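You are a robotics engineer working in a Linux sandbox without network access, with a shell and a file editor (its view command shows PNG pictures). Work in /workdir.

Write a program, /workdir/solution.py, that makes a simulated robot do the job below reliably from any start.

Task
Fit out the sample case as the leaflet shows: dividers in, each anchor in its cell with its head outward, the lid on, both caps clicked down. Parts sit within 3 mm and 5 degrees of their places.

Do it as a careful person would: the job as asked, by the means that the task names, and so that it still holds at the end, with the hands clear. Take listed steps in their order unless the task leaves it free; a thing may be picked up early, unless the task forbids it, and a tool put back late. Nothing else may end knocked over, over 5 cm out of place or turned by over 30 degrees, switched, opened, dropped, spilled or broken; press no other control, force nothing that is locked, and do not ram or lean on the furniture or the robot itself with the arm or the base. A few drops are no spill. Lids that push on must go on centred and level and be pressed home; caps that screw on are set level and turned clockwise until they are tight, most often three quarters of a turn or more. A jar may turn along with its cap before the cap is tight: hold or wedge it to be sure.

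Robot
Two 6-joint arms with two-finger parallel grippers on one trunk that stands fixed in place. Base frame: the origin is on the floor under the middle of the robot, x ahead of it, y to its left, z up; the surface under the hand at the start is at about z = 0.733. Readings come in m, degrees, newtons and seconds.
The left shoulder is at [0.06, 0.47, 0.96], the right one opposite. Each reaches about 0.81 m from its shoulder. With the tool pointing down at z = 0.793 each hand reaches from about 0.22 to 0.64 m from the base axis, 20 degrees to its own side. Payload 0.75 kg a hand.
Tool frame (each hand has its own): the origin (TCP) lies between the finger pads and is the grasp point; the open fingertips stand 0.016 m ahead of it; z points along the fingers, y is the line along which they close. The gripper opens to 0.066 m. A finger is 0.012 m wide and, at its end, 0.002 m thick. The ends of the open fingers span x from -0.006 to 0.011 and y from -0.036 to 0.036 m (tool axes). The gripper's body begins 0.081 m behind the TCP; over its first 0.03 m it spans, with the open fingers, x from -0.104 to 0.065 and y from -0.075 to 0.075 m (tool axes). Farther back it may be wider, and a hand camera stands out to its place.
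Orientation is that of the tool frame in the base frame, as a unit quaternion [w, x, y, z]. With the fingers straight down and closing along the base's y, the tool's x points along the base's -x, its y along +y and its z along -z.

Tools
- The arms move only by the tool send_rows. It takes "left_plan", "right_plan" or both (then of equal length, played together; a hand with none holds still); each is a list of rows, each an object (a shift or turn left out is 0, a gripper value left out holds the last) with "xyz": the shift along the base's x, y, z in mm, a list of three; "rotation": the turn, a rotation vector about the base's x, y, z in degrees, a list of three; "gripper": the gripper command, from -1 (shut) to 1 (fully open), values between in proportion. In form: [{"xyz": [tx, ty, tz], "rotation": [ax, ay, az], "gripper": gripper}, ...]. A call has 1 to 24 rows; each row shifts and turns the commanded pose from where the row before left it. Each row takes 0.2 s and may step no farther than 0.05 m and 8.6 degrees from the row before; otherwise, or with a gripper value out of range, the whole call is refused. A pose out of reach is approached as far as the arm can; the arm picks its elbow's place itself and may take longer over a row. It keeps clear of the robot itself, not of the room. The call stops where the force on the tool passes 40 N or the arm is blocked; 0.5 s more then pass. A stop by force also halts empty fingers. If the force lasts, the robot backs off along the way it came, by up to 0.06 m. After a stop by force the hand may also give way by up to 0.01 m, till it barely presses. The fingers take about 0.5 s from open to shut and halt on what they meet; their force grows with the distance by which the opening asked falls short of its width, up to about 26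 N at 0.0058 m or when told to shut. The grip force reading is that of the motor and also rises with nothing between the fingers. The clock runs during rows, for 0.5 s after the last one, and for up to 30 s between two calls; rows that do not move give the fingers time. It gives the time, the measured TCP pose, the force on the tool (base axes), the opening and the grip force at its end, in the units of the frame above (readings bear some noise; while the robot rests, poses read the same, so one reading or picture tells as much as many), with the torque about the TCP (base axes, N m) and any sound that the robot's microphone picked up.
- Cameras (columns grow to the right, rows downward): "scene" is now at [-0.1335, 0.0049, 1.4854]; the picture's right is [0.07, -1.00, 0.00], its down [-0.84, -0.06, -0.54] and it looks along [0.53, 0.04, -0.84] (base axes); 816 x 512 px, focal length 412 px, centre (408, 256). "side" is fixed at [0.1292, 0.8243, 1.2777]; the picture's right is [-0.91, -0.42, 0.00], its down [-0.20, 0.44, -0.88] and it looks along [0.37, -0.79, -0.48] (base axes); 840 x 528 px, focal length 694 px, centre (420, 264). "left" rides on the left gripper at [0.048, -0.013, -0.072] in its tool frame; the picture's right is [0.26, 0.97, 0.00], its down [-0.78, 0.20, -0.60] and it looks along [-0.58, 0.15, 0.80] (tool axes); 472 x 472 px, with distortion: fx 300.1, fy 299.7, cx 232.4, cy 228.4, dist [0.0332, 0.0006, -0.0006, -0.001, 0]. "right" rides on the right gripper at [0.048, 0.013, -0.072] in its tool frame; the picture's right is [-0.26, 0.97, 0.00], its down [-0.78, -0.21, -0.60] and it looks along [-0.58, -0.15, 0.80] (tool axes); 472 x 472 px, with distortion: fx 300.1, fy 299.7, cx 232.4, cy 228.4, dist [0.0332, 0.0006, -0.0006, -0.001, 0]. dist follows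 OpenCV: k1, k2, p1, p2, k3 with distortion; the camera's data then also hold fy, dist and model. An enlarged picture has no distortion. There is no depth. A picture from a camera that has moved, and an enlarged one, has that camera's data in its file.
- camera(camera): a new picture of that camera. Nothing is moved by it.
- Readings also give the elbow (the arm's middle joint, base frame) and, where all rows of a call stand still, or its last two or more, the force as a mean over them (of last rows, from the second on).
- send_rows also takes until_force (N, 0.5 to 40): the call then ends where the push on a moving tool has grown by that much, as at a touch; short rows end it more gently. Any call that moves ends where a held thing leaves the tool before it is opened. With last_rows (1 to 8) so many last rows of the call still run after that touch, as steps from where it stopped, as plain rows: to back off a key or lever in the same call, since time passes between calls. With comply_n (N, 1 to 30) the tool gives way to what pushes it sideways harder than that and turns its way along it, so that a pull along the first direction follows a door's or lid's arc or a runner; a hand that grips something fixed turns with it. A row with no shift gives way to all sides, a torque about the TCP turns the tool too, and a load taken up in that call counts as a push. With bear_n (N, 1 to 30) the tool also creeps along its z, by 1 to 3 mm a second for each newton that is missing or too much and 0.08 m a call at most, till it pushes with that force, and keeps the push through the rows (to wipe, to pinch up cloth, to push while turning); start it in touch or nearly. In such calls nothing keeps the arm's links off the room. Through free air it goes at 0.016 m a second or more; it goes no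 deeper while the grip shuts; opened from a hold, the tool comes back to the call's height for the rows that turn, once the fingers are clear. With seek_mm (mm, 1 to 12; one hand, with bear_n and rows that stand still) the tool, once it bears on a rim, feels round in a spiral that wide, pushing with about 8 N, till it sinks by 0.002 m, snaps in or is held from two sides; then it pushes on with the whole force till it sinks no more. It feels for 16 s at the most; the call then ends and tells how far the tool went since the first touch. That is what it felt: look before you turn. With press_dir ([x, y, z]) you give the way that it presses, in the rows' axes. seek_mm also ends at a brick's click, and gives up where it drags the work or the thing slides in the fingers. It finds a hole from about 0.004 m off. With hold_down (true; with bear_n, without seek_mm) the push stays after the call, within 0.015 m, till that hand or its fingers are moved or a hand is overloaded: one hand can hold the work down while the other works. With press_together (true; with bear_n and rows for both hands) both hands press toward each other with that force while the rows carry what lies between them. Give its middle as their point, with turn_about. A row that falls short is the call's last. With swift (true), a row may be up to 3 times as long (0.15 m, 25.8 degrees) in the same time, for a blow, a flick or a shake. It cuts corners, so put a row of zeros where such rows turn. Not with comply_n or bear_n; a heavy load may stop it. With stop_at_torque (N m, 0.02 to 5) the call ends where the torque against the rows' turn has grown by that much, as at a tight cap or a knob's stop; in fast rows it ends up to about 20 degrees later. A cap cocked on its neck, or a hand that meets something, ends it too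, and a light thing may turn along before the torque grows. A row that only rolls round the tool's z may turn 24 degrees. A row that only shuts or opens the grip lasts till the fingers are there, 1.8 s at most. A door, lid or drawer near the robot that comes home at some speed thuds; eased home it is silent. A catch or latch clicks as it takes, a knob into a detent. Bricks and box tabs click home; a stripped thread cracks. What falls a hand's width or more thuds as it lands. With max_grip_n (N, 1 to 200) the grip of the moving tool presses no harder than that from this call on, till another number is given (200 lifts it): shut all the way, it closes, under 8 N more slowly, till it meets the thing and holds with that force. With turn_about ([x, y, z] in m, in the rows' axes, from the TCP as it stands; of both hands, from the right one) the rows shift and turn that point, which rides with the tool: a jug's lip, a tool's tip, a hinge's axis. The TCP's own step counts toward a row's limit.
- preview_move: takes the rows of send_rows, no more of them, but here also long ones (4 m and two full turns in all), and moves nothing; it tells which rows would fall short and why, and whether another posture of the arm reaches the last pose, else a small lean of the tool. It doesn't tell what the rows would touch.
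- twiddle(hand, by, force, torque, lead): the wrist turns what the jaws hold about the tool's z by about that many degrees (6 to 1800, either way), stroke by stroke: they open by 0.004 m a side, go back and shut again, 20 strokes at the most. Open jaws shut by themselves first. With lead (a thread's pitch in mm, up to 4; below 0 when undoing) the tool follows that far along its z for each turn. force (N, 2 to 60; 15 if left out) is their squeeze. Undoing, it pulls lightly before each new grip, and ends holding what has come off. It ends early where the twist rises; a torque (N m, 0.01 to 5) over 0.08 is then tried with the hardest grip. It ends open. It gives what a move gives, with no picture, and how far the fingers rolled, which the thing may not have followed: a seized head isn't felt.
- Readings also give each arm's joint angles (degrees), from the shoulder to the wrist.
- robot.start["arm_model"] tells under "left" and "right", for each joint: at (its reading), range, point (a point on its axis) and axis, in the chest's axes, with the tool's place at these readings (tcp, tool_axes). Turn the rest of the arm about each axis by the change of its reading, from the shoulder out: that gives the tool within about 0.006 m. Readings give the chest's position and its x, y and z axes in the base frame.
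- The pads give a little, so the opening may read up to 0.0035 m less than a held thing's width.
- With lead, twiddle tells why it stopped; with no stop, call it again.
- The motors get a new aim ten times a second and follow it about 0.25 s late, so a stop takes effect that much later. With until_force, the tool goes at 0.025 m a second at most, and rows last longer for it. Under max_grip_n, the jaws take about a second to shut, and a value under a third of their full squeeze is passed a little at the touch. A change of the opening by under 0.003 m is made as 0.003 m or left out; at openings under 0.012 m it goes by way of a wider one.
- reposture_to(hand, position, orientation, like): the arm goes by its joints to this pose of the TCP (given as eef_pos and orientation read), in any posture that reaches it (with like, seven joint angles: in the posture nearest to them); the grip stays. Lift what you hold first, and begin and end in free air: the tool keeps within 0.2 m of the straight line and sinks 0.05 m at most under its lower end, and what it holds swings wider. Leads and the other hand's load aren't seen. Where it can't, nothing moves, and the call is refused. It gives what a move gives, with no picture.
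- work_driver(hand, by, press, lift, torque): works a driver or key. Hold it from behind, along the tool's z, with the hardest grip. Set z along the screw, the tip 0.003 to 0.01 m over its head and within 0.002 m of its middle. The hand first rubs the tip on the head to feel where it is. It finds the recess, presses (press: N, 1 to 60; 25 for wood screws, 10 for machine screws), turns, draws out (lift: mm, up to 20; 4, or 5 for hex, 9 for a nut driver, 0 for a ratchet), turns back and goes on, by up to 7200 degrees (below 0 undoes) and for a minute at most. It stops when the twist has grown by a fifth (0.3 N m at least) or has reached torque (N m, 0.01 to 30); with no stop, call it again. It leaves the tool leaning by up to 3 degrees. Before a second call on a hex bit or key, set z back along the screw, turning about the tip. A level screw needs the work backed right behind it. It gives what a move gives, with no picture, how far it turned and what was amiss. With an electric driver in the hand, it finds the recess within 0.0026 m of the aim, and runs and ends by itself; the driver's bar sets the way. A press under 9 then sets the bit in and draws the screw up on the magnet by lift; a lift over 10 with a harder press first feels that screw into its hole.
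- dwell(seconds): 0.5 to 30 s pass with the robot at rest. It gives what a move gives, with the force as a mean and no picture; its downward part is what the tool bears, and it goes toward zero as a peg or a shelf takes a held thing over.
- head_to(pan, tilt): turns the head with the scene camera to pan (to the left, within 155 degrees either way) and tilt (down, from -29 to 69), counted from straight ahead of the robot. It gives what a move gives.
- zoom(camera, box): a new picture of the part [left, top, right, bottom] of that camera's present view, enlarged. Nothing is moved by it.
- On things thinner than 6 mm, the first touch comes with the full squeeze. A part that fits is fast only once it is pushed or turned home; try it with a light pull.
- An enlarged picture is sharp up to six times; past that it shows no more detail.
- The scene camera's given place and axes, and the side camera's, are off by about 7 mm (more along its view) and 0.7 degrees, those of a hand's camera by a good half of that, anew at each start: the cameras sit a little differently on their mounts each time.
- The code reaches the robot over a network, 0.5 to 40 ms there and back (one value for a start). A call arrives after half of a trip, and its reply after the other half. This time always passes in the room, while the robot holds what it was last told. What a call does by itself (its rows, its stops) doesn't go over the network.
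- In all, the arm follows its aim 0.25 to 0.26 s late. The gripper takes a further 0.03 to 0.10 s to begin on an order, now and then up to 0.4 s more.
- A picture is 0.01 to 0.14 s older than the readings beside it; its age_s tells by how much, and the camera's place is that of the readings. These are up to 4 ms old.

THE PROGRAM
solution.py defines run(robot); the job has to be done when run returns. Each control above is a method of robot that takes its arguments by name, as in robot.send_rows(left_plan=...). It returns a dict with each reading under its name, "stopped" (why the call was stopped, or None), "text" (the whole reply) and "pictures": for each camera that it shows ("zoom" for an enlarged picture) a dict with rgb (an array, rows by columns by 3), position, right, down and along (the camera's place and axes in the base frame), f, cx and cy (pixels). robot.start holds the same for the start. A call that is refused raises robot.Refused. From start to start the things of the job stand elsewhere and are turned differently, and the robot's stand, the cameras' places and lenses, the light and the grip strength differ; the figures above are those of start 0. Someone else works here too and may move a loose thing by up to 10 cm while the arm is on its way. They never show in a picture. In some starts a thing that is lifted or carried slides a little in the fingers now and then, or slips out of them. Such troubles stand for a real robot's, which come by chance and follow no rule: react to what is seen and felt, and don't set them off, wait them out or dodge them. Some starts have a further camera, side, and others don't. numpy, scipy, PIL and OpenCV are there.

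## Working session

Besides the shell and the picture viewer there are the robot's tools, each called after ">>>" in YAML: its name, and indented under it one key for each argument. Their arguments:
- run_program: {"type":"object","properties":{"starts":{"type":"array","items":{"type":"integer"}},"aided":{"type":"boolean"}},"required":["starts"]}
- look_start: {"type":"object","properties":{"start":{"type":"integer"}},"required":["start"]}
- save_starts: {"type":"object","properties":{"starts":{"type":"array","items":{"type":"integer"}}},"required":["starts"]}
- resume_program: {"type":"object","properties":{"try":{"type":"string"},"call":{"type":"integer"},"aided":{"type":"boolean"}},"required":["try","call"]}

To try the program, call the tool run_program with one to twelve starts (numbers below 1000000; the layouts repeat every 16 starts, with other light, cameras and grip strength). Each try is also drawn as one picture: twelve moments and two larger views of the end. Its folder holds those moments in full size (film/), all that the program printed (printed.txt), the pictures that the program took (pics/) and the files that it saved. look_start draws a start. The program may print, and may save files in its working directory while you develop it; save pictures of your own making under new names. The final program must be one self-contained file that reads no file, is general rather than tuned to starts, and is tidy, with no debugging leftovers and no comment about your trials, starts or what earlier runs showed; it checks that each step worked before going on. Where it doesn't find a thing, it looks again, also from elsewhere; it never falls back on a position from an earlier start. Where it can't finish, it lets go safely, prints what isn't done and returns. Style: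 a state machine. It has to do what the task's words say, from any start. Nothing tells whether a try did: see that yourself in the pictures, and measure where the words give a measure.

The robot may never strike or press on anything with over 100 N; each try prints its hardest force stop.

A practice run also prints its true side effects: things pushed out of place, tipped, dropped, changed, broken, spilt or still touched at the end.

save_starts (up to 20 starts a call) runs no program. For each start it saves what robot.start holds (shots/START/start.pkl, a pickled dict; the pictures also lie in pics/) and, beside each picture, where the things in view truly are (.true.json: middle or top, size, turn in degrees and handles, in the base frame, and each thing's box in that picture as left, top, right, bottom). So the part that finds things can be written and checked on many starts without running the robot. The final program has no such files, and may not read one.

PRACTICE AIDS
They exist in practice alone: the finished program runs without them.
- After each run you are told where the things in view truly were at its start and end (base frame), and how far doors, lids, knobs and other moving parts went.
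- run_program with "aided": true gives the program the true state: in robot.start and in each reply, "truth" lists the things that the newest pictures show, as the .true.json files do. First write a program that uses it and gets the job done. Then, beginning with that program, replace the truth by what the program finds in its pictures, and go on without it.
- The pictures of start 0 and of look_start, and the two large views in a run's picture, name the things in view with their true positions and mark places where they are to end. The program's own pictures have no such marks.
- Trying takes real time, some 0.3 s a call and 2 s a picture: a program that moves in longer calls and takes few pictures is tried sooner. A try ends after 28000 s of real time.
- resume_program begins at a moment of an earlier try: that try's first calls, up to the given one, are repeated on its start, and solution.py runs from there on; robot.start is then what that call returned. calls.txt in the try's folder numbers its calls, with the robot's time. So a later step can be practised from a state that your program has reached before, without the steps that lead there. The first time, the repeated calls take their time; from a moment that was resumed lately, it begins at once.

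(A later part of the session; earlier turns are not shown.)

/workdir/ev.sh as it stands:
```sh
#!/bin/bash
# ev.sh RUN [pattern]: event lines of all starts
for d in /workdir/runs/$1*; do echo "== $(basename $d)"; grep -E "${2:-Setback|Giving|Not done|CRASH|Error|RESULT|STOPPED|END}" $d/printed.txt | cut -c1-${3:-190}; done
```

>>> run_program:
  starts: [1,3,4,6,7,8,9,11]
  aided: true

```text
start 1: the program ran to its end; ended at 2191 s after 1653 calls; force stops 0; side effects: none; picture: runs/024_start1/film.png
truly, at the start (base frame, m): wooden sample case middle [0.553, 0.057, 0.75], turned -91.0 degrees; red cross divider middle [0.339, -0.237, 0.748], turned -105.0 degrees; white long divider middle [0.365, -0.244, 0.748], turned -105.0 degrees; white long divider middle [0.39, -0.251, 0.748], turned -105.0 degrees; white long divider middle [0.415, -0.258, 0.748], turned -105.0 degrees; white long divider middle [0.44, -0.264, 0.748], turned -105.0 degrees; gold countersunk anchor middle [0.544, 0.451, 0.734], turned 94.0 degrees; gold stud anchor middle [0.404, 0.188, 0.735], turned 90.0 degrees; gold dome anchor middle [0.692, 0.425, 0.735], turned -109.0 degrees; gold hook anchor middle [0.481, 0.267, 0.736], turned 96.0 degrees; gold eye anchor middle [0.342, 0.422, 0.736], turned 122.0 degrees; silver countersunk anchor middle [0.422, 0.405, 0.734], turned -94.0 degrees; silver stud anchor middle [0.638, 0.288, 0.735], turned 106.0 degrees; silver dome anchor middle [0.341, 0.236, 0.735], turned -73.0 degrees; silver hook anchor middle [0.572, 0.309, 0.736], turned -93.0 degrees; silver eye anchor middle [0.486, 0.453, 0.736], turned 106.0 degrees
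truly, at the end (base frame, m): wooden sample case middle [0.349, 0.025, 0.75], turned -91.0 degrees; red cross divider middle [0.349, 0.025, 0.745], turned 179.0 degrees; white long divider middle [0.295, 0.026, 0.745], turned -91.0 degrees; white long divider middle [0.331, 0.025, 0.745], turned -91.0 degrees; white long divider middle [0.367, 0.024, 0.745], turned -91.0 degrees; white long divider middle [0.403, 0.023, 0.745], turned -91.0 degrees; gold countersunk anchor middle [0.277, 0.081, 0.741], turned 89.0 degrees; gold stud anchor middle [0.313, 0.077, 0.741], turned 8.0 degrees; gold dome anchor middle [0.35, 0.078, 0.742], turned 5.0 degrees; gold hook anchor middle [0.387, 0.076, 0.742], turned 85.0 degrees; gold eye anchor middle [0.422, 0.079, 0.742], turned 122.0 degrees; silver countersunk anchor middle [0.275, -0.03, 0.741], turned -88.0 degrees; silver stud anchor middle [0.312, -0.03, 0.741], turned -17.0 degrees; silver dome anchor middle [0.348, -0.031, 0.742], turned -101.0 degrees; silver hook anchor middle [0.39, -0.03, 0.742], turned -174.0 degrees; silver eye anchor middle [0.419, -0.031, 0.742], turned -92.0 degrees

start 3: the program ran to its end; ended at 582 s after 463 calls; force stops 0; side effects: none; picture: runs/024_start3/film.png
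truly, at the start (base frame, m): wooden sample case middle [0.529, -0.036, 0.762], turned -91.0 degrees; red cross divider middle [0.327, -0.387, 0.76], turned -67.0 degrees; white long divider middle [0.351, -0.377, 0.76], turned -67.0 degrees; white long divider middle [0.375, -0.366, 0.76], turned -67.0 degrees; white long divider middle [0.399, -0.356, 0.76], turned -67.0 degrees; white long divider middle [0.423, -0.346, 0.76], turned -67.0 degrees; gold countersunk anchor middle [0.501, 0.344, 0.746], turned 91.0 degrees; gold stud anchor middle [0.378, 0.142, 0.747], turned 68.0 degrees; gold dome anchor middle [0.646, 0.213, 0.747], turned -100.0 degrees; gold hook anchor middle [0.442, 0.227, 0.748], turned 95.0 degrees; gold eye anchor middle [0.323, 0.352, 0.748], turned 92.0 degrees; silver countersunk anchor middle [0.374, 0.327, 0.746], turned -79.0 degrees; silver stud anchor middle [0.59, 0.207, 0.747], turned 94.0 degrees; silver dome anchor middle [0.297, 0.166, 0.747], turned -90.0 degrees; silver hook anchor middle [0.529, 0.227, 0.748], turned -76.0 degrees; silver eye anchor middle [0.433, 0.346, 0.748], turned 102.0 degrees
truly, at the end (base frame, m): wooden sample case middle [0.354, 0.025, 0.762], turned -91.0 degrees; red cross divider middle [0.352, 0.018, 0.772], turned 5.0 degrees; white long divider middle [0.351, -0.524, 0.751], turned 132.0 degrees; white long divider middle [0.375, -0.367, 0.76], turned -67.0 degrees; white long divider middle [0.399, -0.356, 0.76], turned -67.0 degrees; white long divider middle [0.423, -0.346, 0.76], turned -67.0 degrees; gold countersunk anchor middle [0.501, 0.344, 0.746], turned 91.0 degrees; gold stud anchor middle [0.461, 0.444, 0.747], turned 9.0 degrees; gold dome anchor middle [0.646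, 0.213, 0.747], turned -100.0 degrees; gold hook anchor middle [0.442, 0.227, 0.748], turned 95.0 degrees; gold eye anchor middle [0.323, 0.352, 0.748], turned 92.0 degrees; silver countersunk anchor middle [0.374, 0.327, 0.746], turned -79.0 degrees; silver stud anchor middle [0.59, 0.207, 0.747], turned 94.0 degrees; silver dome anchor middle [0.323, 0.226, 0.747], turned 180.0 degrees; silver hook anchor middle [0.529, 0.227, 0.748], turned -76.0 degrees; silver eye anchor middle [0.433, 0.346, 0.748], turned 102.0 degrees

start 4: the program ran to its end; ended at 2427 s after 1738 calls; force stops 0; side effects: sc lid is still touched; picture: runs/024_start4/film.png
truly, at the start (base frame, m): wooden sample case middle [0.548, -0.027, 0.746], turned 100.0 degrees; red cross divider middle [0.389, -0.324, 0.744], turned -96.0 degrees; white long divider middle [0.415, -0.327, 0.744], turned -96.0 degrees; white long divider middle [0.441, -0.33, 0.744], turned -96.0 degrees; white long divider middle [0.467, -0.332, 0.744], turned -96.0 degrees; white long divider middle [0.493, -0.335, 0.744], turned -96.0 degrees; gold countersunk anchor middle [0.573, 0.355, 0.73], turned 80.0 degrees; gold stud anchor middle [0.47, 0.222, 0.731], turned 98.0 degrees; gold dome anchor middle [0.739, 0.365, 0.731], turned -124.0 degrees; gold hook anchor middle [0.523, 0.196, 0.732], turned 90.0 degrees; gold eye anchor middle [0.352, 0.313, 0.732], turned 88.0 degrees; silver countersunk anchor middle [0.448, 0.385, 0.73], turned -98.0 degrees; silver stud anchor middle [0.666, 0.197, 0.731], turned 95.0 degrees; silver dome anchor middle [0.377, 0.14, 0.731], turned -85.0 degrees; silver hook anchor middle [0.588, 0.203, 0.732], turned -103.0 degrees; silver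 eye anchor middle [0.5, 0.374, 0.732], turned 90.0 degrees
truly, at the end (base frame, m): wooden sample case middle [0.378, 0.021, 0.746], turned 91.0 degrees; red cross divider middle [0.378, 0.021, 0.741], turned 1.0 degrees; white long divider middle [0.324, 0.021, 0.741], turned -89.0 degrees; white long divider middle [0.36, 0.021, 0.741], turned -89.0 degrees; white long divider middle [0.397, 0.021, 0.741], turned -89.0 degrees; white long divider middle [0.432, 0.022, 0.741], turned -89.0 degrees; gold countersunk anchor middle [0.454, -0.033, 0.736], turned -172.0 degrees; gold stud anchor middle [0.419, -0.033, 0.737], turned -172.0 degrees; gold dome anchor middle [0.376, -0.034, 0.737], turned -8.0 degrees; gold hook anchor middle [0.348, -0.033, 0.737], turned -173.0 degrees; gold eye anchor middle [0.308, -0.035, 0.738], turned -143.0 degrees; silver countersunk anchor middle [0.446, 0.078, 0.736], turned 10.0 degrees; silver stud anchor middle [0.412, 0.078, 0.737], turned 173.0 degrees; silver dome anchor middle [0.375, 0.077, 0.737], turned 34.0 degrees; silver hook anchor middle [0.336, 0.074, 0.737], turned 8.0 degrees; silver eye anchor middle [0.309, 0.078, 0.738], turned 171.0 degrees

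start 6: the program ran to its end; ended at 2121 s after 1556 calls; force stops 0; side effects: none; picture: runs/024_start6/film.png
truly, at the start (base frame, m): wooden sample case middle [0.491, 0.087, 0.747], turned -74.0 degrees; red cross divider middle [0.297, -0.243, 0.745], turned -86.0 degrees; white long divider middle [0.323, -0.242, 0.745], turned -86.0 degrees; white long divider middle [0.349, -0.24, 0.745], turned -86.0 degrees; white long divider middle [0.375, -0.238, 0.745], turned -86.0 degrees; white long divider middle [0.401, -0.236, 0.745], turned -86.0 degrees; gold countersunk anchor middle [0.452, 0.466, 0.731], turned 100.0 degrees; gold stud anchor middle [0.341, 0.303, 0.732], turned 68.0 degrees; gold dome anchor middle [0.58, 0.409, 0.732], turned -84.0 degrees; gold hook anchor middle [0.411, 0.308, 0.733], turned 97.0 degrees; gold eye anchor middle [0.249, 0.415, 0.733], turned 99.0 degrees; silver countersunk anchor middle [0.319, 0.457, 0.731], turned -82.0 degrees; silver stud anchor middle [0.539, 0.31, 0.732], turned 95.0 degrees; silver dome anchor middle [0.267, 0.291, 0.732], turned -87.0 degrees; silver hook anchor middle [0.468, 0.338, 0.733], turned -75.0 degrees; silver eye anchor middle [0.376, 0.429, 0.733], turned 88.0 degrees
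truly, at the end (base frame, m): wooden sample case middle [0.363, 0.031, 0.747], turned -84.0 degrees; red cross divider middle [0.363, 0.031, 0.742], turned 6.0 degrees; white long divider middle [0.309, 0.025, 0.742], turned -84.0 degrees; white long divider middle [0.344, 0.029, 0.742], turned -84.0 degrees; white long divider middle [0.38, 0.033, 0.742], turned -84.0 degrees; white long divider middle [0.417, 0.036, 0.742], turned -84.0 degrees; gold countersunk anchor middle [0.284, 0.077, 0.738], turned 97.0 degrees; gold stud anchor middle [0.321, 0.081, 0.738], turned 96.0 degrees; gold dome anchor middle [0.355, 0.083, 0.738], turned 19.0 degrees; gold hook anchor middle [0.386, 0.089, 0.739], turned 10.0 degrees; gold eye anchor middle [0.428, 0.094, 0.739], turned 115.0 degrees; silver countersunk anchor middle [0.297, -0.032, 0.738], turned -83.0 degrees; silver stud anchor middle [0.333, -0.028, 0.738], turned -84.0 degrees; silver dome anchor middle [0.369, -0.024, 0.738], turned -8.0 degrees; silver hook anchor middle [0.409, -0.017, 0.739], turned -166.0 degrees; silver eye anchor middle [0.439, -0.016, 0.739], turned -85.0 degrees

start 7: the program ran to its end; ended at 2011 s after 1437 calls; force stops 0; side effects: none; picture: runs/024_start7/film.png
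truly, at the start (base frame, m): wooden sample case middle [0.551, -0.008, 0.76], turned 84.0 degrees; red cross divider middle [0.251, -0.327, 0.758], turned -100.0 degrees; white long divider middle [0.276, -0.332, 0.758], turned -100.0 degrees; white long divider middle [0.302, -0.337, 0.758], turned -100.0 degrees; white long divider middle [0.327, -0.341, 0.758], turned -100.0 degrees; white long divider middle [0.353, -0.346, 0.758], turned -100.0 degrees; gold countersunk anchor middle [0.556, 0.351, 0.745], turned 73.0 degrees; gold stud anchor middle [0.403, 0.199, 0.745], turned 84.0 degrees; gold dome anchor middle [0.672, 0.346, 0.745], turned -112.0 degrees; gold hook anchor middle [0.458, 0.212, 0.746], turned 86.0 degrees; gold eye anchor middle [0.33, 0.272, 0.746], turned 107.0 degrees; silver countersunk anchor middle [0.434, 0.336, 0.745], turned -113.0 degrees; silver stud anchor middle [0.644, 0.21, 0.745], turned 63.0 degrees; silver dome anchor middle [0.326, 0.153, 0.745], turned -73.0 degrees; silver hook anchor middle [0.568, 0.205, 0.746], turned -86.0 degrees; silver eye anchor middle [0.497, 0.359, 0.746], turned 80.0 degrees
truly, at the end (base frame, m): wooden sample case middle [0.353, 0.035, 0.76], turned 95.0 degrees; red cross divider middle [0.353, 0.035, 0.755], turned 5.0 degrees; white long divider middle [0.299, 0.03, 0.755], turned -85.0 degrees; white long divider middle [0.336, 0.033, 0.755], turned -85.0 degrees; white long divider middle [0.371, 0.036, 0.755], turned -85.0 degrees; white long divider middle [0.407, 0.039, 0.755], turned -85.0 degrees; gold countersunk anchor middle [0.429, -0.015, 0.751], turned -85.0 degrees; gold stud anchor middle [0.394, -0.016, 0.751], turned -85.0 degrees; gold dome anchor middle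 [0.358, -0.018, 0.752], turned -168.0 degrees; gold hook anchor middle [0.321, -0.022, 0.752], turned -88.0 degrees; gold eye anchor middle [0.286, -0.026, 0.753], turned -79.0 degrees; silver countersunk anchor middle [0.42, 0.095, 0.751], turned 95.0 degrees; silver stud anchor middle [0.385, 0.093, 0.751], turned 179.0 degrees; silver dome anchor middle [0.348, 0.09, 0.752], turned 87.0 degrees; silver hook anchor middle [0.313, 0.084, 0.752], turned 92.0 degrees; silver eye anchor middle [0.278, 0.086, 0.753], turned 170.0 degrees

start 8: the program ran to its end; ended at 1991 s after 1471 calls; force stops 0; side effects: none; picture: runs/024_start8/film.png
truly, at the start (base frame, m): wooden sample case middle [0.515, 0.044, 0.764], turned -102.0 degrees; red cross divider middle [0.281, -0.273, 0.762], turned -92.0 degrees; white long divider middle [0.307, -0.274, 0.762], turned -92.0 degrees; white long divider middle [0.333, -0.275, 0.762], turned -92.0 degrees; white long divider middle [0.359, -0.276, 0.762], turned -92.0 degrees; white long divider middle [0.385, -0.277, 0.762], turned -92.0 degrees; gold countersunk anchor middle [0.483, 0.467, 0.748], turned 77.0 degrees; gold stud anchor middle [0.356, 0.262, 0.749], turned 82.0 degrees; gold dome anchor middle [0.567, 0.452, 0.749], turned -105.0 degrees; gold hook anchor middle [0.406, 0.3, 0.75], turned 89.0 degrees; gold eye anchor middle [0.317, 0.439, 0.75], turned 93.0 degrees; silver countersunk anchor middle [0.374, 0.473, 0.748], turned -86.0 degrees; silver stud anchor middle [0.594, 0.284, 0.749], turned 80.0 degrees; silver dome anchor middle [0.306, 0.299, 0.749], turned -90.0 degrees; silver hook anchor middle [0.501, 0.309, 0.75], turned -74.0 degrees; silver eye anchor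 middle [0.421, 0.431, 0.75], turned 91.0 degrees
truly, at the end (base frame, m): wooden sample case middle [0.358, 0.026, 0.764], turned -82.0 degrees; red cross divider middle [0.358, 0.026, 0.759], turned -172.0 degrees; white long divider middle [0.305, 0.018, 0.759], turned -82.0 degrees; white long divider middle [0.341, 0.024, 0.759], turned -82.0 degrees; white long divider middle [0.376, 0.028, 0.759], turned -82.0 degrees; white long divider middle [0.412, 0.033, 0.759], turned -82.0 degrees; gold countersunk anchor middle [0.279, 0.071, 0.755], turned 98.0 degrees; gold stud anchor middle [0.313, 0.074, 0.755], turned 26.0 degrees; gold dome anchor middle [0.351, 0.08, 0.755], turned 81.0 degrees; gold hook anchor middle [0.384, 0.085, 0.755], turned 21.0 degrees; gold eye anchor middle [0.421, 0.092, 0.756], turned 123.0 degrees; silver countersunk anchor middle [0.296, -0.038, 0.755], turned -82.0 degrees; silver stud anchor middle [0.329, -0.034, 0.755], turned -1.0 degrees; silver dome anchor middle [0.366, -0.028, 0.755], turned -96.0 degrees; silver hook anchor middle [0.407, -0.022, 0.755], turned -165.0 degrees; silver eye anchor middle [0.439, -0.018, 0.756], turned -80.0 degrees

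start 9: the program ran to its end; ended at 2197 s after 1589 calls; force stops 0; side effects: none; picture: runs/024_start9/film.png
truly, at the start (base frame, m): wooden sample case middle [0.464, 0.019, 0.748], turned -87.0 degrees; red cross divider middle [0.295, -0.313, 0.747], turned -91.0 degrees; white long divider middle [0.321, -0.313, 0.747], turned -91.0 degrees; white long divider middle [0.347, -0.314, 0.747], turned -91.0 degrees; white long divider middle [0.373, -0.314, 0.747], turned -91.0 degrees; white long divider middle [0.399, -0.314, 0.747], turned -91.0 degrees; gold countersunk anchor middle [0.588, 0.348, 0.733], turned 99.0 degrees; gold stud anchor middle [0.342, 0.225, 0.733], turned 96.0 degrees; gold dome anchor middle [0.655, 0.364, 0.733], turned -95.0 degrees; gold hook anchor middle [0.416, 0.243, 0.734], turned 97.0 degrees; gold eye anchor middle [0.339, 0.366, 0.734], turned 91.0 degrees; silver countersunk anchor middle [0.229, 0.305, 0.733], turned -90.0 degrees; silver stud anchor middle [0.6, 0.221, 0.733], turned 114.0 degrees; silver dome anchor middle [0.291, 0.202, 0.733], turned -81.0 degrees; silver hook anchor middle [0.472, 0.228, 0.734], turned -85.0 degrees; silver eye anchor middle [0.518, 0.294, 0.734], turned 97.0 degrees
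truly, at the end (base frame, m): wooden sample case middle [0.357, 0.034, 0.748], turned -86.0 degrees; red cross divider middle [0.356, 0.034, 0.744], turned 4.0 degrees; white long divider middle [0.303, 0.03, 0.744], turned -86.0 degrees; white long divider middle [0.338, 0.033, 0.744], turned -86.0 degrees; white long divider middle [0.374, 0.035, 0.744], turned -86.0 degrees; white long divider middle [0.411, 0.038, 0.744], turned -86.0 degrees; gold countersunk anchor middle [0.281, 0.085, 0.739], turned 95.0 degrees; gold stud anchor middle [0.317, 0.087, 0.74], turned 94.0 degrees; gold dome anchor middle [0.353, 0.087, 0.74], turned 17.0 degrees; gold hook anchor middle [0.383, 0.09, 0.74], turned 10.0 degrees; gold eye anchor middle [0.424, 0.094, 0.741], turned 98.0 degrees; silver countersunk anchor middle [0.287, -0.025, 0.739], turned -1.0 degrees; silver stud anchor middle [0.324, -0.023, 0.74], turned -8.0 degrees; silver dome anchor middle [0.361, -0.021, 0.74], turned -137.0 degrees; silver hook anchor middle [0.401, -0.018, 0.74], turned -169.0 degrees; silver eye anchor middle [0.431, -0.015, 0.74], turned -90.0 degrees

start 11: the program ran to its end; ended at 2422 s after 1787 calls; force stops 0; side effects: none; picture: runs/024_start11/film.png
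truly, at the start (base frame, m): wooden sample case middle [0.547, -0.031, 0.758], turned -91.0 degrees; red cross divider middle [0.345, -0.312, 0.757], turned -93.0 degrees; white long divider middle [0.371, -0.313, 0.757], turned -93.0 degrees; white long divider middle [0.397, -0.314, 0.757], turned -93.0 degrees; white long divider middle [0.423, -0.315, 0.757], turned -93.0 degrees; white long divider middle [0.449, -0.317, 0.757], turned -93.0 degrees; gold countersunk anchor middle [0.617, 0.301, 0.743], turned 89.0 degrees; gold stud anchor middle [0.479, 0.179, 0.743], turned 88.0 degrees; gold dome anchor middle [0.716, 0.284, 0.743], turned -96.0 degrees; gold hook anchor middle [0.547, 0.181, 0.744], turned 79.0 degrees; gold eye anchor middle [0.395, 0.332, 0.744], turned 88.0 degrees; silver countersunk anchor middle [0.477, 0.316, 0.743], turned -97.0 degrees; silver stud anchor middle [0.66, 0.188, 0.743], turned 97.0 degrees; silver dome anchor middle [0.403, 0.133, 0.743], turned -104.0 degrees; silver hook anchor middle [0.599, 0.173, 0.744], turned -93.0 degrees; silver eye anchor middle [0.552, 0.312, 0.744], turned 103.0 degrees
truly, at the end (base frame, m): wooden sample case middle [0.378, 0.042, 0.758], turned -90.0 degrees; red cross divider middle [0.378, 0.042, 0.754], turned 0.0 degrees; white long divider middle [0.324, 0.042, 0.754], turned -90.0 degrees; white long divider middle [0.36, 0.042, 0.754], turned -90.0 degrees; white long divider middle [0.395, 0.042, 0.754], turned -90.0 degrees; white long divider middle [0.432, 0.043, 0.754], turned -90.0 degrees; gold countersunk anchor middle [0.306, 0.097, 0.749], turned 167.0 degrees; gold stud anchor middle [0.341, 0.097, 0.75], turned 20.0 degrees; gold dome anchor middle [0.379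, 0.097, 0.75], turned 14.0 degrees; gold hook anchor middle [0.408, 0.096, 0.75], turned -1.0 degrees; gold eye anchor middle [0.448, 0.099, 0.751], turned 141.0 degrees; silver countersunk anchor middle [0.306, -0.013, 0.749], turned -83.0 degrees; silver stud anchor middle [0.342, -0.013, 0.75], turned -6.0 degrees; silver dome anchor middle [0.379, -0.013, 0.75], turned -95.0 degrees; silver hook anchor middle [0.42, -0.011, 0.75], turned -173.0 degrees; silver eye anchor middle [0.448, -0.013, 0.751], turned -86.0 degrees
```

```bash
cd /workdir; ./ev.sh 024 "Setback|Giving|Not done|CRASH|Error|RESULT|STOPPED|SOUND" 130 | uniq -c | cut -c5-; for s in 1 4 6 7 8 9 11; do echo $s; grep "TRUE" runs/024_start$s/printed.txt | tail -2 | cut -c1-150; done
```

```text
  1 == 024_start1
  1 Setback: the lid is not where it was.
  1 1562 2070    SOUND heard: snap
  1 1641 2169    SOUND heard: snap
  1 1653 2192 RESULT undone []
  1 == 024_start11
  1 1696 2295    SOUND heard: snap
  1 Setback: the second cap is not where it was.
  1 1775 2398    SOUND heard: snap
  1 1787 2422 RESULT undone []
  1 == 024_start3
  1 Setback: the right arm can't take the pose for the long divider 1.
  7 Setback: the cross divider is not where it was.
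  1 Giving up: could not seat the cross divider.
  1 Not done: cross divider, long divider 1, long divider 2, long divider 3, long divider 4, gold eye anchor, gold hook anchor, gold d
  1  463  582 RESULT undone ['cross divider', 'long divider 1', 'long divider 2', 'long divider 3', 'long divider 4', 'gold eye anchor
  1 == 024_start4
  1 Setback: the lid is not where it was.
  8 Setback: there is no place for the lid.
  1 Giving up: could not set aside the lid.
  1 Not done: lid, first cap, second cap.
  1 1738 2358 RESULT undone ['lid', 'first cap', 'second cap']
  1 == 024_start6
  1 1482 2022    SOUND heard: snap
  1 1544 2098    SOUND heard: snap
  1 1556 2121 RESULT undone []
  1 == 024_start7
  1 Setback: the first cap is not where it was.
  1 1354 1886    SOUND heard: snap
  1 1424 1982    SOUND heard: snap
  1 1437 2011 RESULT undone []
  1 == 024_start8
  1 1389 1877    SOUND heard: snap
  1 1459 1968    SOUND heard: snap
  1 1471 1991 RESULT undone []
  1 == 024_start9
  1 Setback: the right arm stopped: out of reach.
  1 Setback: the silver eye anchor is not where it was.
  1 1481 2037    SOUND heard: snap
  1 Setback: the second cap is not where it was.
  1 1576 2168    SOUND heard: snap
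  1 1589 2197 RESULT undone []
1
1378 1835    TRUE x [-0.2  3.3  2.5  4.1  0.8 -0.3 -0.6  0.5  0.1  0.8] y [-1.   0.9  0.1 -0.9 -1.  -1.  -0.8 -1.  -0.  -1. ]
1652 2180    TRUE x [-0.2  3.3  2.5  4.1  0.8 -0.3 -0.7  0.5  0.1  0.8] y [ 0.   1.9  0.1 -0.9 -1.  -1.   5.2 -0.  -0.  -1. ]
4
1729 2358    TRUE x [ 0.3  1.5  0.5  0.8  0.2  3.2 -1.2  0.5  0.9  0.3] y [-1.  -4.3  3.  -4.1 -3.  -4.   4.3  2.   1.   3. ]
1738 2358    TRUE x [ 0.3  1.5  0.5  0.8  0.2  3.2 -1.2  0.5  0.9  0.3] y [-1.  -4.3  3.  -4.1 -3.  -4.   4.3  2.   1.   3. ]
6
1327 1819    TRUE x [-0.8  0.3  2.9  1.4  1.5 -0.4 -2.  -0.2  0.   0.3] y [-0.8 -0.3 -2.5 -0.5 -1.8 -1.3 -2.1  0.2 -0.  -0.2]
1555 2110    TRUE x [-0.8 -0.3  2.9  1.4  1.5 -0.4 -2.4 -0.2  0.   0.3] y [-0.8 -6.3 -2.5 -0.5 -1.8 -1.3  4.   0.2 -0.  -0.2]
7
1224 1716    TRUE x [ 0.1  1.   2.3  1.1 -0.8  2.4 -2.7 -0.3 -0.5 -0.6] y [ 0.1  1.6 -0.4 -0.4  1.6 -0.7 -1.2  0.2 -0.9 -0.1]
1436 2000    TRUE x [ 0.1  1.   2.3  1.1 -0.9  2.3 -2.7 -0.3 -0.5 -1.6] y [ 0.1  1.6 -0.4 -0.4  0.6 -1.7 -1.2  0.2 -0.9  0. ]
8
1286 1726    TRUE x [-1.5  0.3  1.1  1.7 -1.  -0.2 -0.5 -0.9 -0.1 -0.9] y [-0.4 -0.3  0.6 -1.9  0.2  2.1 -1.   0.4 -1.1  0.7]
1470 1979    TRUE x [-1.5  0.2  1.1  1.7 -0.1 -0.2 -0.6 -0.9 -0.1 -0.8] y [-0.4 -1.3  0.6 -1.9  0.   2.1  5.1  0.4 -1.1  1.7]
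9
1504 2067    TRUE x [-0.1  0.9  2.4 -0.2 -0.7 -1.  -0.  -0.4 -0.9 -1.5] y [-1.  -5.4 -0.3 -0.2 -0.3 -1.6  3.5  0.2 -0.9 -1.9]
1588 2185    TRUE x [-0.1  0.9  2.4 -0.2 -0.7 -1.  -0.  -0.4 -0.9 -1.5] y [-1.  -5.4 -0.3 -0.2 -0.3 -1.6  3.5  0.2 -0.9 -1.9]
11
1719 2322    TRUE x [-2.   1.   0.5  0.5  0.5 -0.  -2.  -0.5 -0.5 -0.5] y [-2.  -5.2  1.  -1.   0.  -2.   5.2  1.   0.   0. ]
1786 2409    TRUE x [-2.   1.   0.5  0.5  0.5 -0.  -2.  -0.5 -0.5 -0.5] y [-2.  -5.2  1.  -1.   0.  -2.   5.2  1.   0.   0. ]
```

```bash
cd /workdir && ls && wc -l src/*.py && cat ev.sh && cat tmp/m4.py
```

```text
build.sh
core.py
data.py
dev.py
ed.py
ev.sh
explib.py
kin.py
mock.py
mont.py
moves.py
pics
plot.py
py
replay.py
runs
shots
solution.py
src
start0
stills.py
tmp
viz.py
   135 src/10_head.py
   212 src/20_models.py
   298 src/30_vision.py
    99 src/40_overview.py
   130 src/50_chain.py
   234 src/60_arm.py
   206 src/70_parts.py
   290 src/80_bench.py
   238 src/85_plans.py
   200 src/88_work.py
   186 src/90_job.py
  2228 total
#!/bin/bash
# ev.sh RUN [pattern]: event lines of all starts
for d in /workdir/runs/$1*; do echo "== $(basename $d)"; grep -E "${2:-Setback|Giving|Not done|CRASH|Error|RESULT|STOPPED|END}" $d/printed.txt | cut -c1-${3:-190}; done

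def vari(a): return (B.anchors.index(a)+J.tries['centre',a]+int(RB.start['left_eef_pos'][0]*1e4))%3
def touches(self):
    v=vari(self); head=self.name.split()[1]
    if v==2 and head=='countersunk': v=1
    self.v=v; x,r=(WASHER_AT[head]+1,12) if v==2 else (self.waist,7); self.tp=np.array([x,0,0]); self.tr=r
    return [Grasp(pinch((x,0,r+(v<2)*5*np.sin(abs(lean)*DEG)),yaw,lean,depth=0),0,(0,3.2,4)[v],abs(lean)/40) for yaw in (0,180) for lean in (0,-9,9,-17,17,-24,24,-32)]
Anchor.touches=touches
def roll(self,plan,want=0.0,axis=1):
    arm,anchor=plan.arm,plan.part; C=lambda:B.case.world(); ratio=2.3 if anchor.v==2 else 1.7
    if axis==0: ratio=1
    self.approach(plan); self.close_in(plan,6,(1.0,1.5))
    off=lambda:anchor.off_centre()[axis]-want
    def state(): 
        tip=apply(inverse(C()),(arm.hand.pose@PINCH)[:3,3])-apply(anchor.pose,anchor.tp); return '%.1f(%.1f %.1f)'%(anchor.off_centre()[axis],tip[axis],tip[2]-anchor.tr)
    across=C()[:3,axis]; aim=shift(*across*off()*(ratio-1)/2)@anchor.world()@plan.grasp.pose; S=[state()]; c0=C()
    arm.go(raised(aim,3),pace=3,free=False)
    for depth in (2.5,3,4,5,6):
        start,aim=aim,shift(*-across*np.clip(off()*ratio*.82,-2.4*ratio,2.4*ratio))@aim
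        if abs((inverse(C()@plan.target)@aim@PINCH)[1,3])>(9 if anchor.v==2 else 6.5): break
        arm.go(raised(start,-depth),raised(aim,-depth),pace=1.2,free=False)
        B.look(arm,anchor); S.append(state())
        if abs(off())<0.8: break
    arm.rise(25); B.look(arm,anchor)
    say('X roll ax%d v%d'%(axis,anchor.v),anchor.name[:10],arm.side[0],'lean %d gap %.1f want %.1f:'%(np.arcsin(plan.grasp.pose[2,0])/DEG,arm.gap,want),*S,'end',anchor.off_centre().round(1),'case %.1f'%norm(difference(C(),c0)[:2]))
Worker.roll_to_centre=roll
_check=Job.check_anchors
def check(s):
    if not hasattr(s,'_x'):
        s._x=1; W.inspect()
        for k,a in enumerate(B.anchors):
            if k in (2,6): roll(W,P.touch_plan(a),3*(-1)**(k//4),0)
            elif abs(a.off_centre()[1])<2 and k in (1,3,4,5,7,8): roll(W,P.touch_plan(a),3.6*(-1)**(k//2))
    return _check(s)
Job.check_anchors=check
```

```bash
cd /workdir && cat src/90_job.py
```

```text
# ------------------------------------------------------------------------------------------------ job

TRIES = 8  # for each step with each part
CENTRED = 2.0  # how far an anchor may lie from the middle of its cell without being rolled back

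# Poses for the left hand, mirrored for the right one: x, y, z, the camera's side and the lean in degrees.
CALIBRATION_VIEWS = [(480, 380, 150, 90, 20), (380, 200, 140, 180, 10), (400, 120, 140, -120, 10)]
SEARCH_VIEWS = [(330, 400, 150, 0, 0), (330, 240, 150, 0, 0), (330, 70, 150, 0, 0), (480, 150, 170, 100, 20),
                (520, 380, 190, 180, 15), (450, 330, 190, -90, 10)]


def hand_poses(arm, views):
    return [shift(x, arm.sign * y, z) @ downward(arm.sign * yaw * DEG, lean * DEG) for x, y, z, yaw, lean in views]


class Stuck(Exception):
    """A step has been tried too often."""


class Job:
    """The state machine. Each state is a method that does its step and gives the next state, or None at the end."""

    def __init__(self, robot):
        self.link = Link(robot)
        self.arms = [Arm(self.link, side) for side in ("left", "right")]
        self.bench = Bench(self.link, self.arms)
        self.planner = Planner(self.bench)
        self.worker = Worker(self.bench, self.planner)
        self.part, self.tries, self.clicked = self.bench.case, collections.Counter(), set()

    def run(self):
        state = self.get_ready
        while state:
            try:
                state = state()
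            except Setback as setback:
                print(f"Setback: {setback}.")
                state = self.recover
            except Stuck as stuck:
                print(f"Giving up: {stuck}.")
                state = self.give_up

    def attempt(self, step, limit=TRIES):
        self.tries[step, self.part] += 1
        if self.tries[step, self.part] > limit:
            raise Stuck(f"could not {step} the {self.part.name}")

    @contextlib.contextmanager
    def listening(self):
        """Notes whether the part at hand clicks home meanwhile."""
        clicks = self.link.clicks
        try:
            yield
        finally:
            if self.link.clicks > clicks:
                self.clicked.add(self.part)

    def undone(self):
        return [part for part in self.bench.kit if not part.seated() or isinstance(part, Cap) and part not in self.clicked]

    def get_ready(self):
        for arm in self.arms:
            arm.go(arm.park_pose(), gap=FULL_GAP)
        return self.survey

    def survey(self):
        for arm in self.arms:
            self.worker.park(arm)
        self.bench.survey()
        if not all(arm.calibrated for arm in self.arms):
            return self.calibrate
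        unseen = [part for part in (self.bench.case, *self.bench.kit) if not part.known() and not isinstance(part, Cap)]
        if unseen and not (self.bench.case.found and self.tries["find", unseen[0]]):
            self.part = unseen[0]
            return self.search
        return self.place_case

    def calibrate(self):
        """Shows each hand's camera the table from a few poses, which tells how the arm truly moves."""
        for arm in (arm for arm in self.arms if not arm.calibrated):
            for number, pose in enumerate(hand_poses(arm, CALIBRATION_VIEWS + SEARCH_VIEWS[3:])):
                self.worker.travel(arm, pose, 30)
                if number == 0:
                    arm.find_camera()
                with contextlib.suppress(Setback):
                    self.bench.look(arm)
                arm.calibrated = len(arm.calibration.sightings) >= len(CALIBRATION_VIEWS)
                if arm.calibrated:
                    break
            else:
                raise Setback(f"the {arm.side} camera does not see what it should")
        return self.survey

    def search(self):
        """Looks for a part with the hands' cameras, into the corners that the head's camera can't see."""
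        self.attempt("find", 4)
        if self.part.parent is self.bench.case and self.bench.case.found:
            self.worker.inspect()
        for arm in self.planner.free_arms():
            for pose in hand_poses(arm, SEARCH_VIEWS):
                if not self.part.known():
                    self.worker.travel(arm, pose, FULL_GAP)
                    self.bench.search(arm)
        return self.place_case if self.part.known() else self.survey

    def place_case(self):
        """Slides the case to where both arms reach all of it, after clearing its way."""
        way, in_the_way = self.planner.case_way()
        if len(way) == 1 or self.tries["slide", self.bench.case] >= TRIES:
            return self.choose
        self.part = in_the_way[0] if in_the_way else self.bench.case
        if in_the_way:
            self.attempt("set aside")
            self.worker.set_aside(self.planner.aside_plan(self.part, way))
            return self.place_case if len(in_the_way) > 1 else self.survey
        self.attempt("slide")
        self.worker.slide_case(self.planner.case_plan(way))
        return self.survey

    def choose(self):
        """Picks the next step of the leaflet."""
        if not self.undone():
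            return self.finish
        self.part = self.undone()[0]
        if not self.part.known():
            return self.search
        if isinstance(self.part, Anchor) and not self.bench.label_seen:
            raise Setback("the case's label is not in sight")
        if self.part is self.bench.lid and len(self.planner.free_arms()) == 2:
            return self.check_anchors
        return self.click if self.part.seated() else self.fit_part

    def fit_part(self):
        """Puts a part into its seat, or else to a spot from which that can be done."""
        plan = self.planner.seat_plan(self.part)
        if plan and (plan.arm.plan or plan).final:
            self.attempt("seat")
            with self.listening():
                self.worker.seat(plan)
        else:
            self.attempt("set aside")
            self.worker.set_aside(self.planner.aside_plan(self.part, [self.bench.case.pose]))
        return self.choose

    def check_anchors(self):
        """Looks at everything that the lid will cover, and rolls stray anchors to the middles of their cells."""
        self.worker.inspect()
        if self.undone()[0] is not self.bench.lid:
            return self.survey
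        strays = [anchor for anchor in self.bench.anchors
                  if abs(anchor.off_centre()[1]) > CENTRED and self.tries["centre", anchor] < TRIES]
        for self.part in strays:
            self.attempt("centre")
            self.worker.roll_to_centre(self.planner.touch_plan(self.part))
        return self.choose if strays else self.fit_part

    def click(self):
        self.attempt("click down", 3)
        with self.listening():
            self.worker.click_down(self.planner.touch_plan(self.part))
        return self.choose

    def finish(self):
        self.worker.inspect()
        for arm in self.arms:
            self.worker.park(arm)
        return self.survey if self.undone() else None

    def recover(self):
        self.attempt("get past the setbacks with", 2 * TRIES)
        for arm in self.arms:
            self.worker.withdraw(arm)
        return self.survey

    def give_up(self):
        for arm in self.arms:
            with contextlib.suppress(Setback):
                self.worker.withdraw(arm)
                if arm.held:
                    self.worker.put_down(arm)
                self.worker.park(arm)
        print("Not done: " + ", ".join(part.name for part in self.undone()) + ".")


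def run(robot):
    Job(robot).run()
```

```bash
cd /workdir && cat src/88_work.py
```

```text
# ------------------------------------------------------------------------------------------- handling

FINGERTIPS = np.array([[5.4, -10, FINGERTIP], [5.4, 10, FINGERTIP]])
DROP_HEIGHT = 11.0  # the least height of an anchor over its seat at which upright fingers have room to open
ROLLING_RATIO = 1.7  # the way of a fingertip on an anchor's sleeve for each mm that the anchor rolls


class Worker:
    """Carries out plans, and looks before and after each step."""

    def __init__(self, bench, planner):
        self.bench, self.planner, self.arms = bench, planner, bench.arms

    def park(self, arm):
        if norm(difference(arm.park_pose(), arm.hand.pose)[:3]) > 70:
            arm.go(*self.planner.route(arm, arm.park_pose()), gap=None if arm.held else FULL_GAP, pace=32)

    def travel(self, arm, goal, gap=None):
        """Takes a hand through free air to a pose, with the other arm out of the way."""
        for other in self.arms:
            if other is not arm:
                self.park(other)
        goal = arm.within_reach(goal)
        up, over = self.planner.route(arm, goal)
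        arm.go(up)
        arm.go(over, goal, gap=gap)

    def inspect(self):
        arm, pose = self.planner.viewpoint()
        self.travel(arm, pose, FULL_GAP)
        self.bench.inspect(closely=True)

    def line_up(self, arm, part, goal, points, tolerance):
        """Looks and moves by turns until points of the hand's frame are where goal() wants them."""
        for attempt in range(7):
            self.bench.look(arm, part)
            if arm.is_at(goal(), points(), np.array(tolerance) * (1 + attempt / 8)):
                return
            if arm.chain.strain(goal()) > 1.5:
                raise Setback(f"the {arm.side} arm can't take the pose for the {part.name}")
            arm.settle(goal(), points(), np.array(tolerance) * 0.8)
        raise Setback(f"the {arm.side} hand does not come to rest at the {part.name}")

    def close_in(self, plan, height, tolerance):
        """Lines an empty hand up at a height over its grasp."""
        self.line_up(plan.arm, plan.part, lambda: raised(plan.part.world() @ plan.grasp.pose, height),
                     lambda: FINGERTIPS, tolerance)

    def approach(self, plan):
        self.travel(plan.arm, raised(plan.part.world() @ plan.grasp.pose, 32), plan.grasp.gap)
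        self.close_in(plan, 24, (2.5, 12))

    def grip(self, plan):
        arm, part = plan.arm, plan.part
        self.approach(plan)
        arm.settle(part.world() @ plan.grasp.pose, FINGERTIPS, (1.0, 0.8))
        self.close_in(plan, 0, (1.3, 1.0))
        arm.set_gap(0)
        if not arm.feels(plan.grasp.width):
            raise Setback(f"the {arm.side} hand has not got hold of the {part.name}")

    def carry(self, plan, height):
        """Takes a part, unless the hand has it already, and brings it to a height over its target."""
        if not plan.arm.held:
            self.grip(plan)
            plan.arm.hold(plan)
            plan.arm.rise(25)
        plan.arm.plan = plan
        self.travel(plan.arm, self.aim(plan, height))

    def aim(self, plan, height):
        """The pose of the hand in which the part that it holds is at a height over its target."""
        target = self.bench.case.world() @ plan.target if plan.final else plan.target
        return raised(plan.part.hand_for(target, inverse(plan.part.world()) @ plan.arm.hand.pose), height)

    def hover(self, plan, height, tolerance):
        arm, part = plan.arm, plan.part
        self.line_up(arm, part, lambda: self.aim(plan, height),
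                     lambda: apply(inverse(arm.hand.pose) @ part.world(), part.ends()), tolerance)

    def miss(self, plan):
        """How far the ends of a held part are from their places in its seat."""
        ends = plan.part.ends()
        return apply(plan.part.world(), ends) - apply(self.bench.case.world() @ plan.target, ends)

    def sink(self, plan, *heights):
        """Lowers the held part gently, and looks how far its higher end is then over its seat."""
        plan.arm.go(*[self.aim(plan, height) for height in heights], pace=2.5, free=False)
        self.bench.look(plan.arm, plan.part)
        return self.miss(plan)[:, 2].max()

    def thread(self, plan):
        """Lowers the held part into its grooves or onto its pins. Where it catches, it is lifted and tried again."""
        arm, entry = plan.arm, plan.part.entry
        for _ in range(8):
            self.hover(plan, entry + 4, (1.3, 2.5))
            if self.sink(plan, entry + 2, entry - 5) < entry - 0.9 and self.sink(plan, entry - 11) < entry - 4:
                if self.sink(plan, -1) > 1.5:
                    arm.press(5)
                return
            arm.go(raised(arm.hand.pose, 7), pace=4, free=False)
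        raise Setback(f"the {plan.part.name} does not go in")

    def let_go(self, plan, gap):
        """Opens the hand, takes the part to lie at its target, and rises."""
        arm, part = plan.arm, plan.part
        arm.set_gap(gap)
        arm.plan, part.pose, part.parent = None, plan.target, self.bench.case if plan.final else None
        arm.rise(30)

    def set_aside(self, plan):
        self.carry(plan, 16)
        self.hover(plan, 12, (6, 10))
        plan.arm.go(self.aim(plan, -1), pace=5, free=False)
        self.let_go(plan, plan.grasp.gap)
        self.bench.look(plan.arm, plan.part)

    def seat(self, plan):
        arm, part = plan.arm, plan.part
        self.carry(plan, part.entry + 12)
        if isinstance(part, Anchor):
            self.hover(plan, part.entry + 6, (2, 12))
            self.hover(plan, DROP_HEIGHT * (1 + abs(plan.grasp.pose[2, 0])), (0.9, 1.2))
        else:
            self.thread(plan)
        self.let_go(plan, arm.gap + part.slack)
        self.bench.look(arm, part)

    def roll_to_centre(self, plan):
        """Rolls an anchor to the middle of its cell under the shut fingertips."""
        arm, anchor = plan.arm, plan.part
        self.approach(plan)
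        self.close_in(plan, 6, (1.0, 1.5))
        across = self.bench.case.world()[:3, 1]
        aim = shift(*across * anchor.off_centre()[1] * (ROLLING_RATIO - 1) / 2) @ anchor.world() @ plan.grasp.pose
        arm.go(raised(aim, 3), pace=3, free=False)
        for depth in (2.5, 3, 4, 5, 6):
            start, aim = aim, shift(*-across * np.clip(anchor.off_centre()[1] * 1.4, -4, 4)) @ aim
            if abs((inverse(self.bench.case.world() @ plan.target) @ aim @ PINCH)[1, 3]) > 6:
                break
            arm.go(raised(start, -depth), raised(aim, -depth), pace=1.2, free=False)
            self.bench.look(arm, anchor)
            if abs(anchor.off_centre()[1]) < 0.8:
                break
        arm.rise(25)
        self.bench.look(arm, anchor)

    def click_down(self, plan):
        """Presses on a cap with the shut fingertips, harder each time, until it clicks."""
        arm, cap, clicks = plan.arm, plan.part, plan.arm.link.clicks
        self.approach(plan)
        self.close_in(plan, 6, (1.2, 2))
        arm.go(raised(cap.world() @ plan.grasp.pose, -2), pace=2.5, free=False)
        for force in (14, 22, 29):
            if arm.link.clicks == clicks:
                arm.press(force)
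        arm.rise(30)
        self.bench.look(arm, cap)

    def slide_case(self, plan):
        arm, case = plan.arm, plan.part
        self.grip(plan)
        hold, lag = inverse(case.world()) @ arm.hand.pose, np.zeros(6)
        for pose in plan.target[1:] + plan.target[-1:]:
            aim, before = moved(pose, lag), arm.hand.pose
            arm.go(aim @ hold, pace=6, free=False)
            case.pose = flat(arm.hand.pose @ inverse(before) @ case.pose)
            self.bench.follow(case, self.bench.close_up(case.corners(35)))
            lag = difference(aim, case.pose)
            if np.abs(lag / spread(25, 25, 1, 1, 1, 8)).max() > 1:
                break
        arm.go(arm.hand.pose, free=False)
        arm.set_gap(plan.grasp.gap)
        arm.rise(45)
        self.bench.look(arm, case)

    def withdraw(self, arm):
        """Frees a hand after a setback and lifts it. It keeps what it holds, unless that is in its seat already."""
        plan = arm.plan
        if plan and not arm.feels(plan.grasp.width):
            plan.part.place(plan.part.world())
            plan.part.found, arm.plan = False, None
        elif plan and plan.final and np.all(np.abs(self.miss(plan)) < [4, 4, 6]):
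            self.let_go(plan, arm.gap + plan.part.slack)
        if not arm.held and arm.pinches():
            arm.set_gap(min(arm.gap + 5, FULL_GAP))
        if arm.hand.pose[2, 3] < 90:
            arm.rise(35)
            arm.drive.gain = FIRST_GAIN

    def put_down(self, arm):
        """Lays what a hand still holds on a free spot of the table."""
        part = arm.held
        plan = next(self.planner.plans(part, self.planner.free_places(part, []), False), None)
        if plan:
            self.carry(plan, 16)
            arm.go(self.aim(plan, -1), pace=5, free=False)
            self.let_go(plan, plan.grasp.gap)
```

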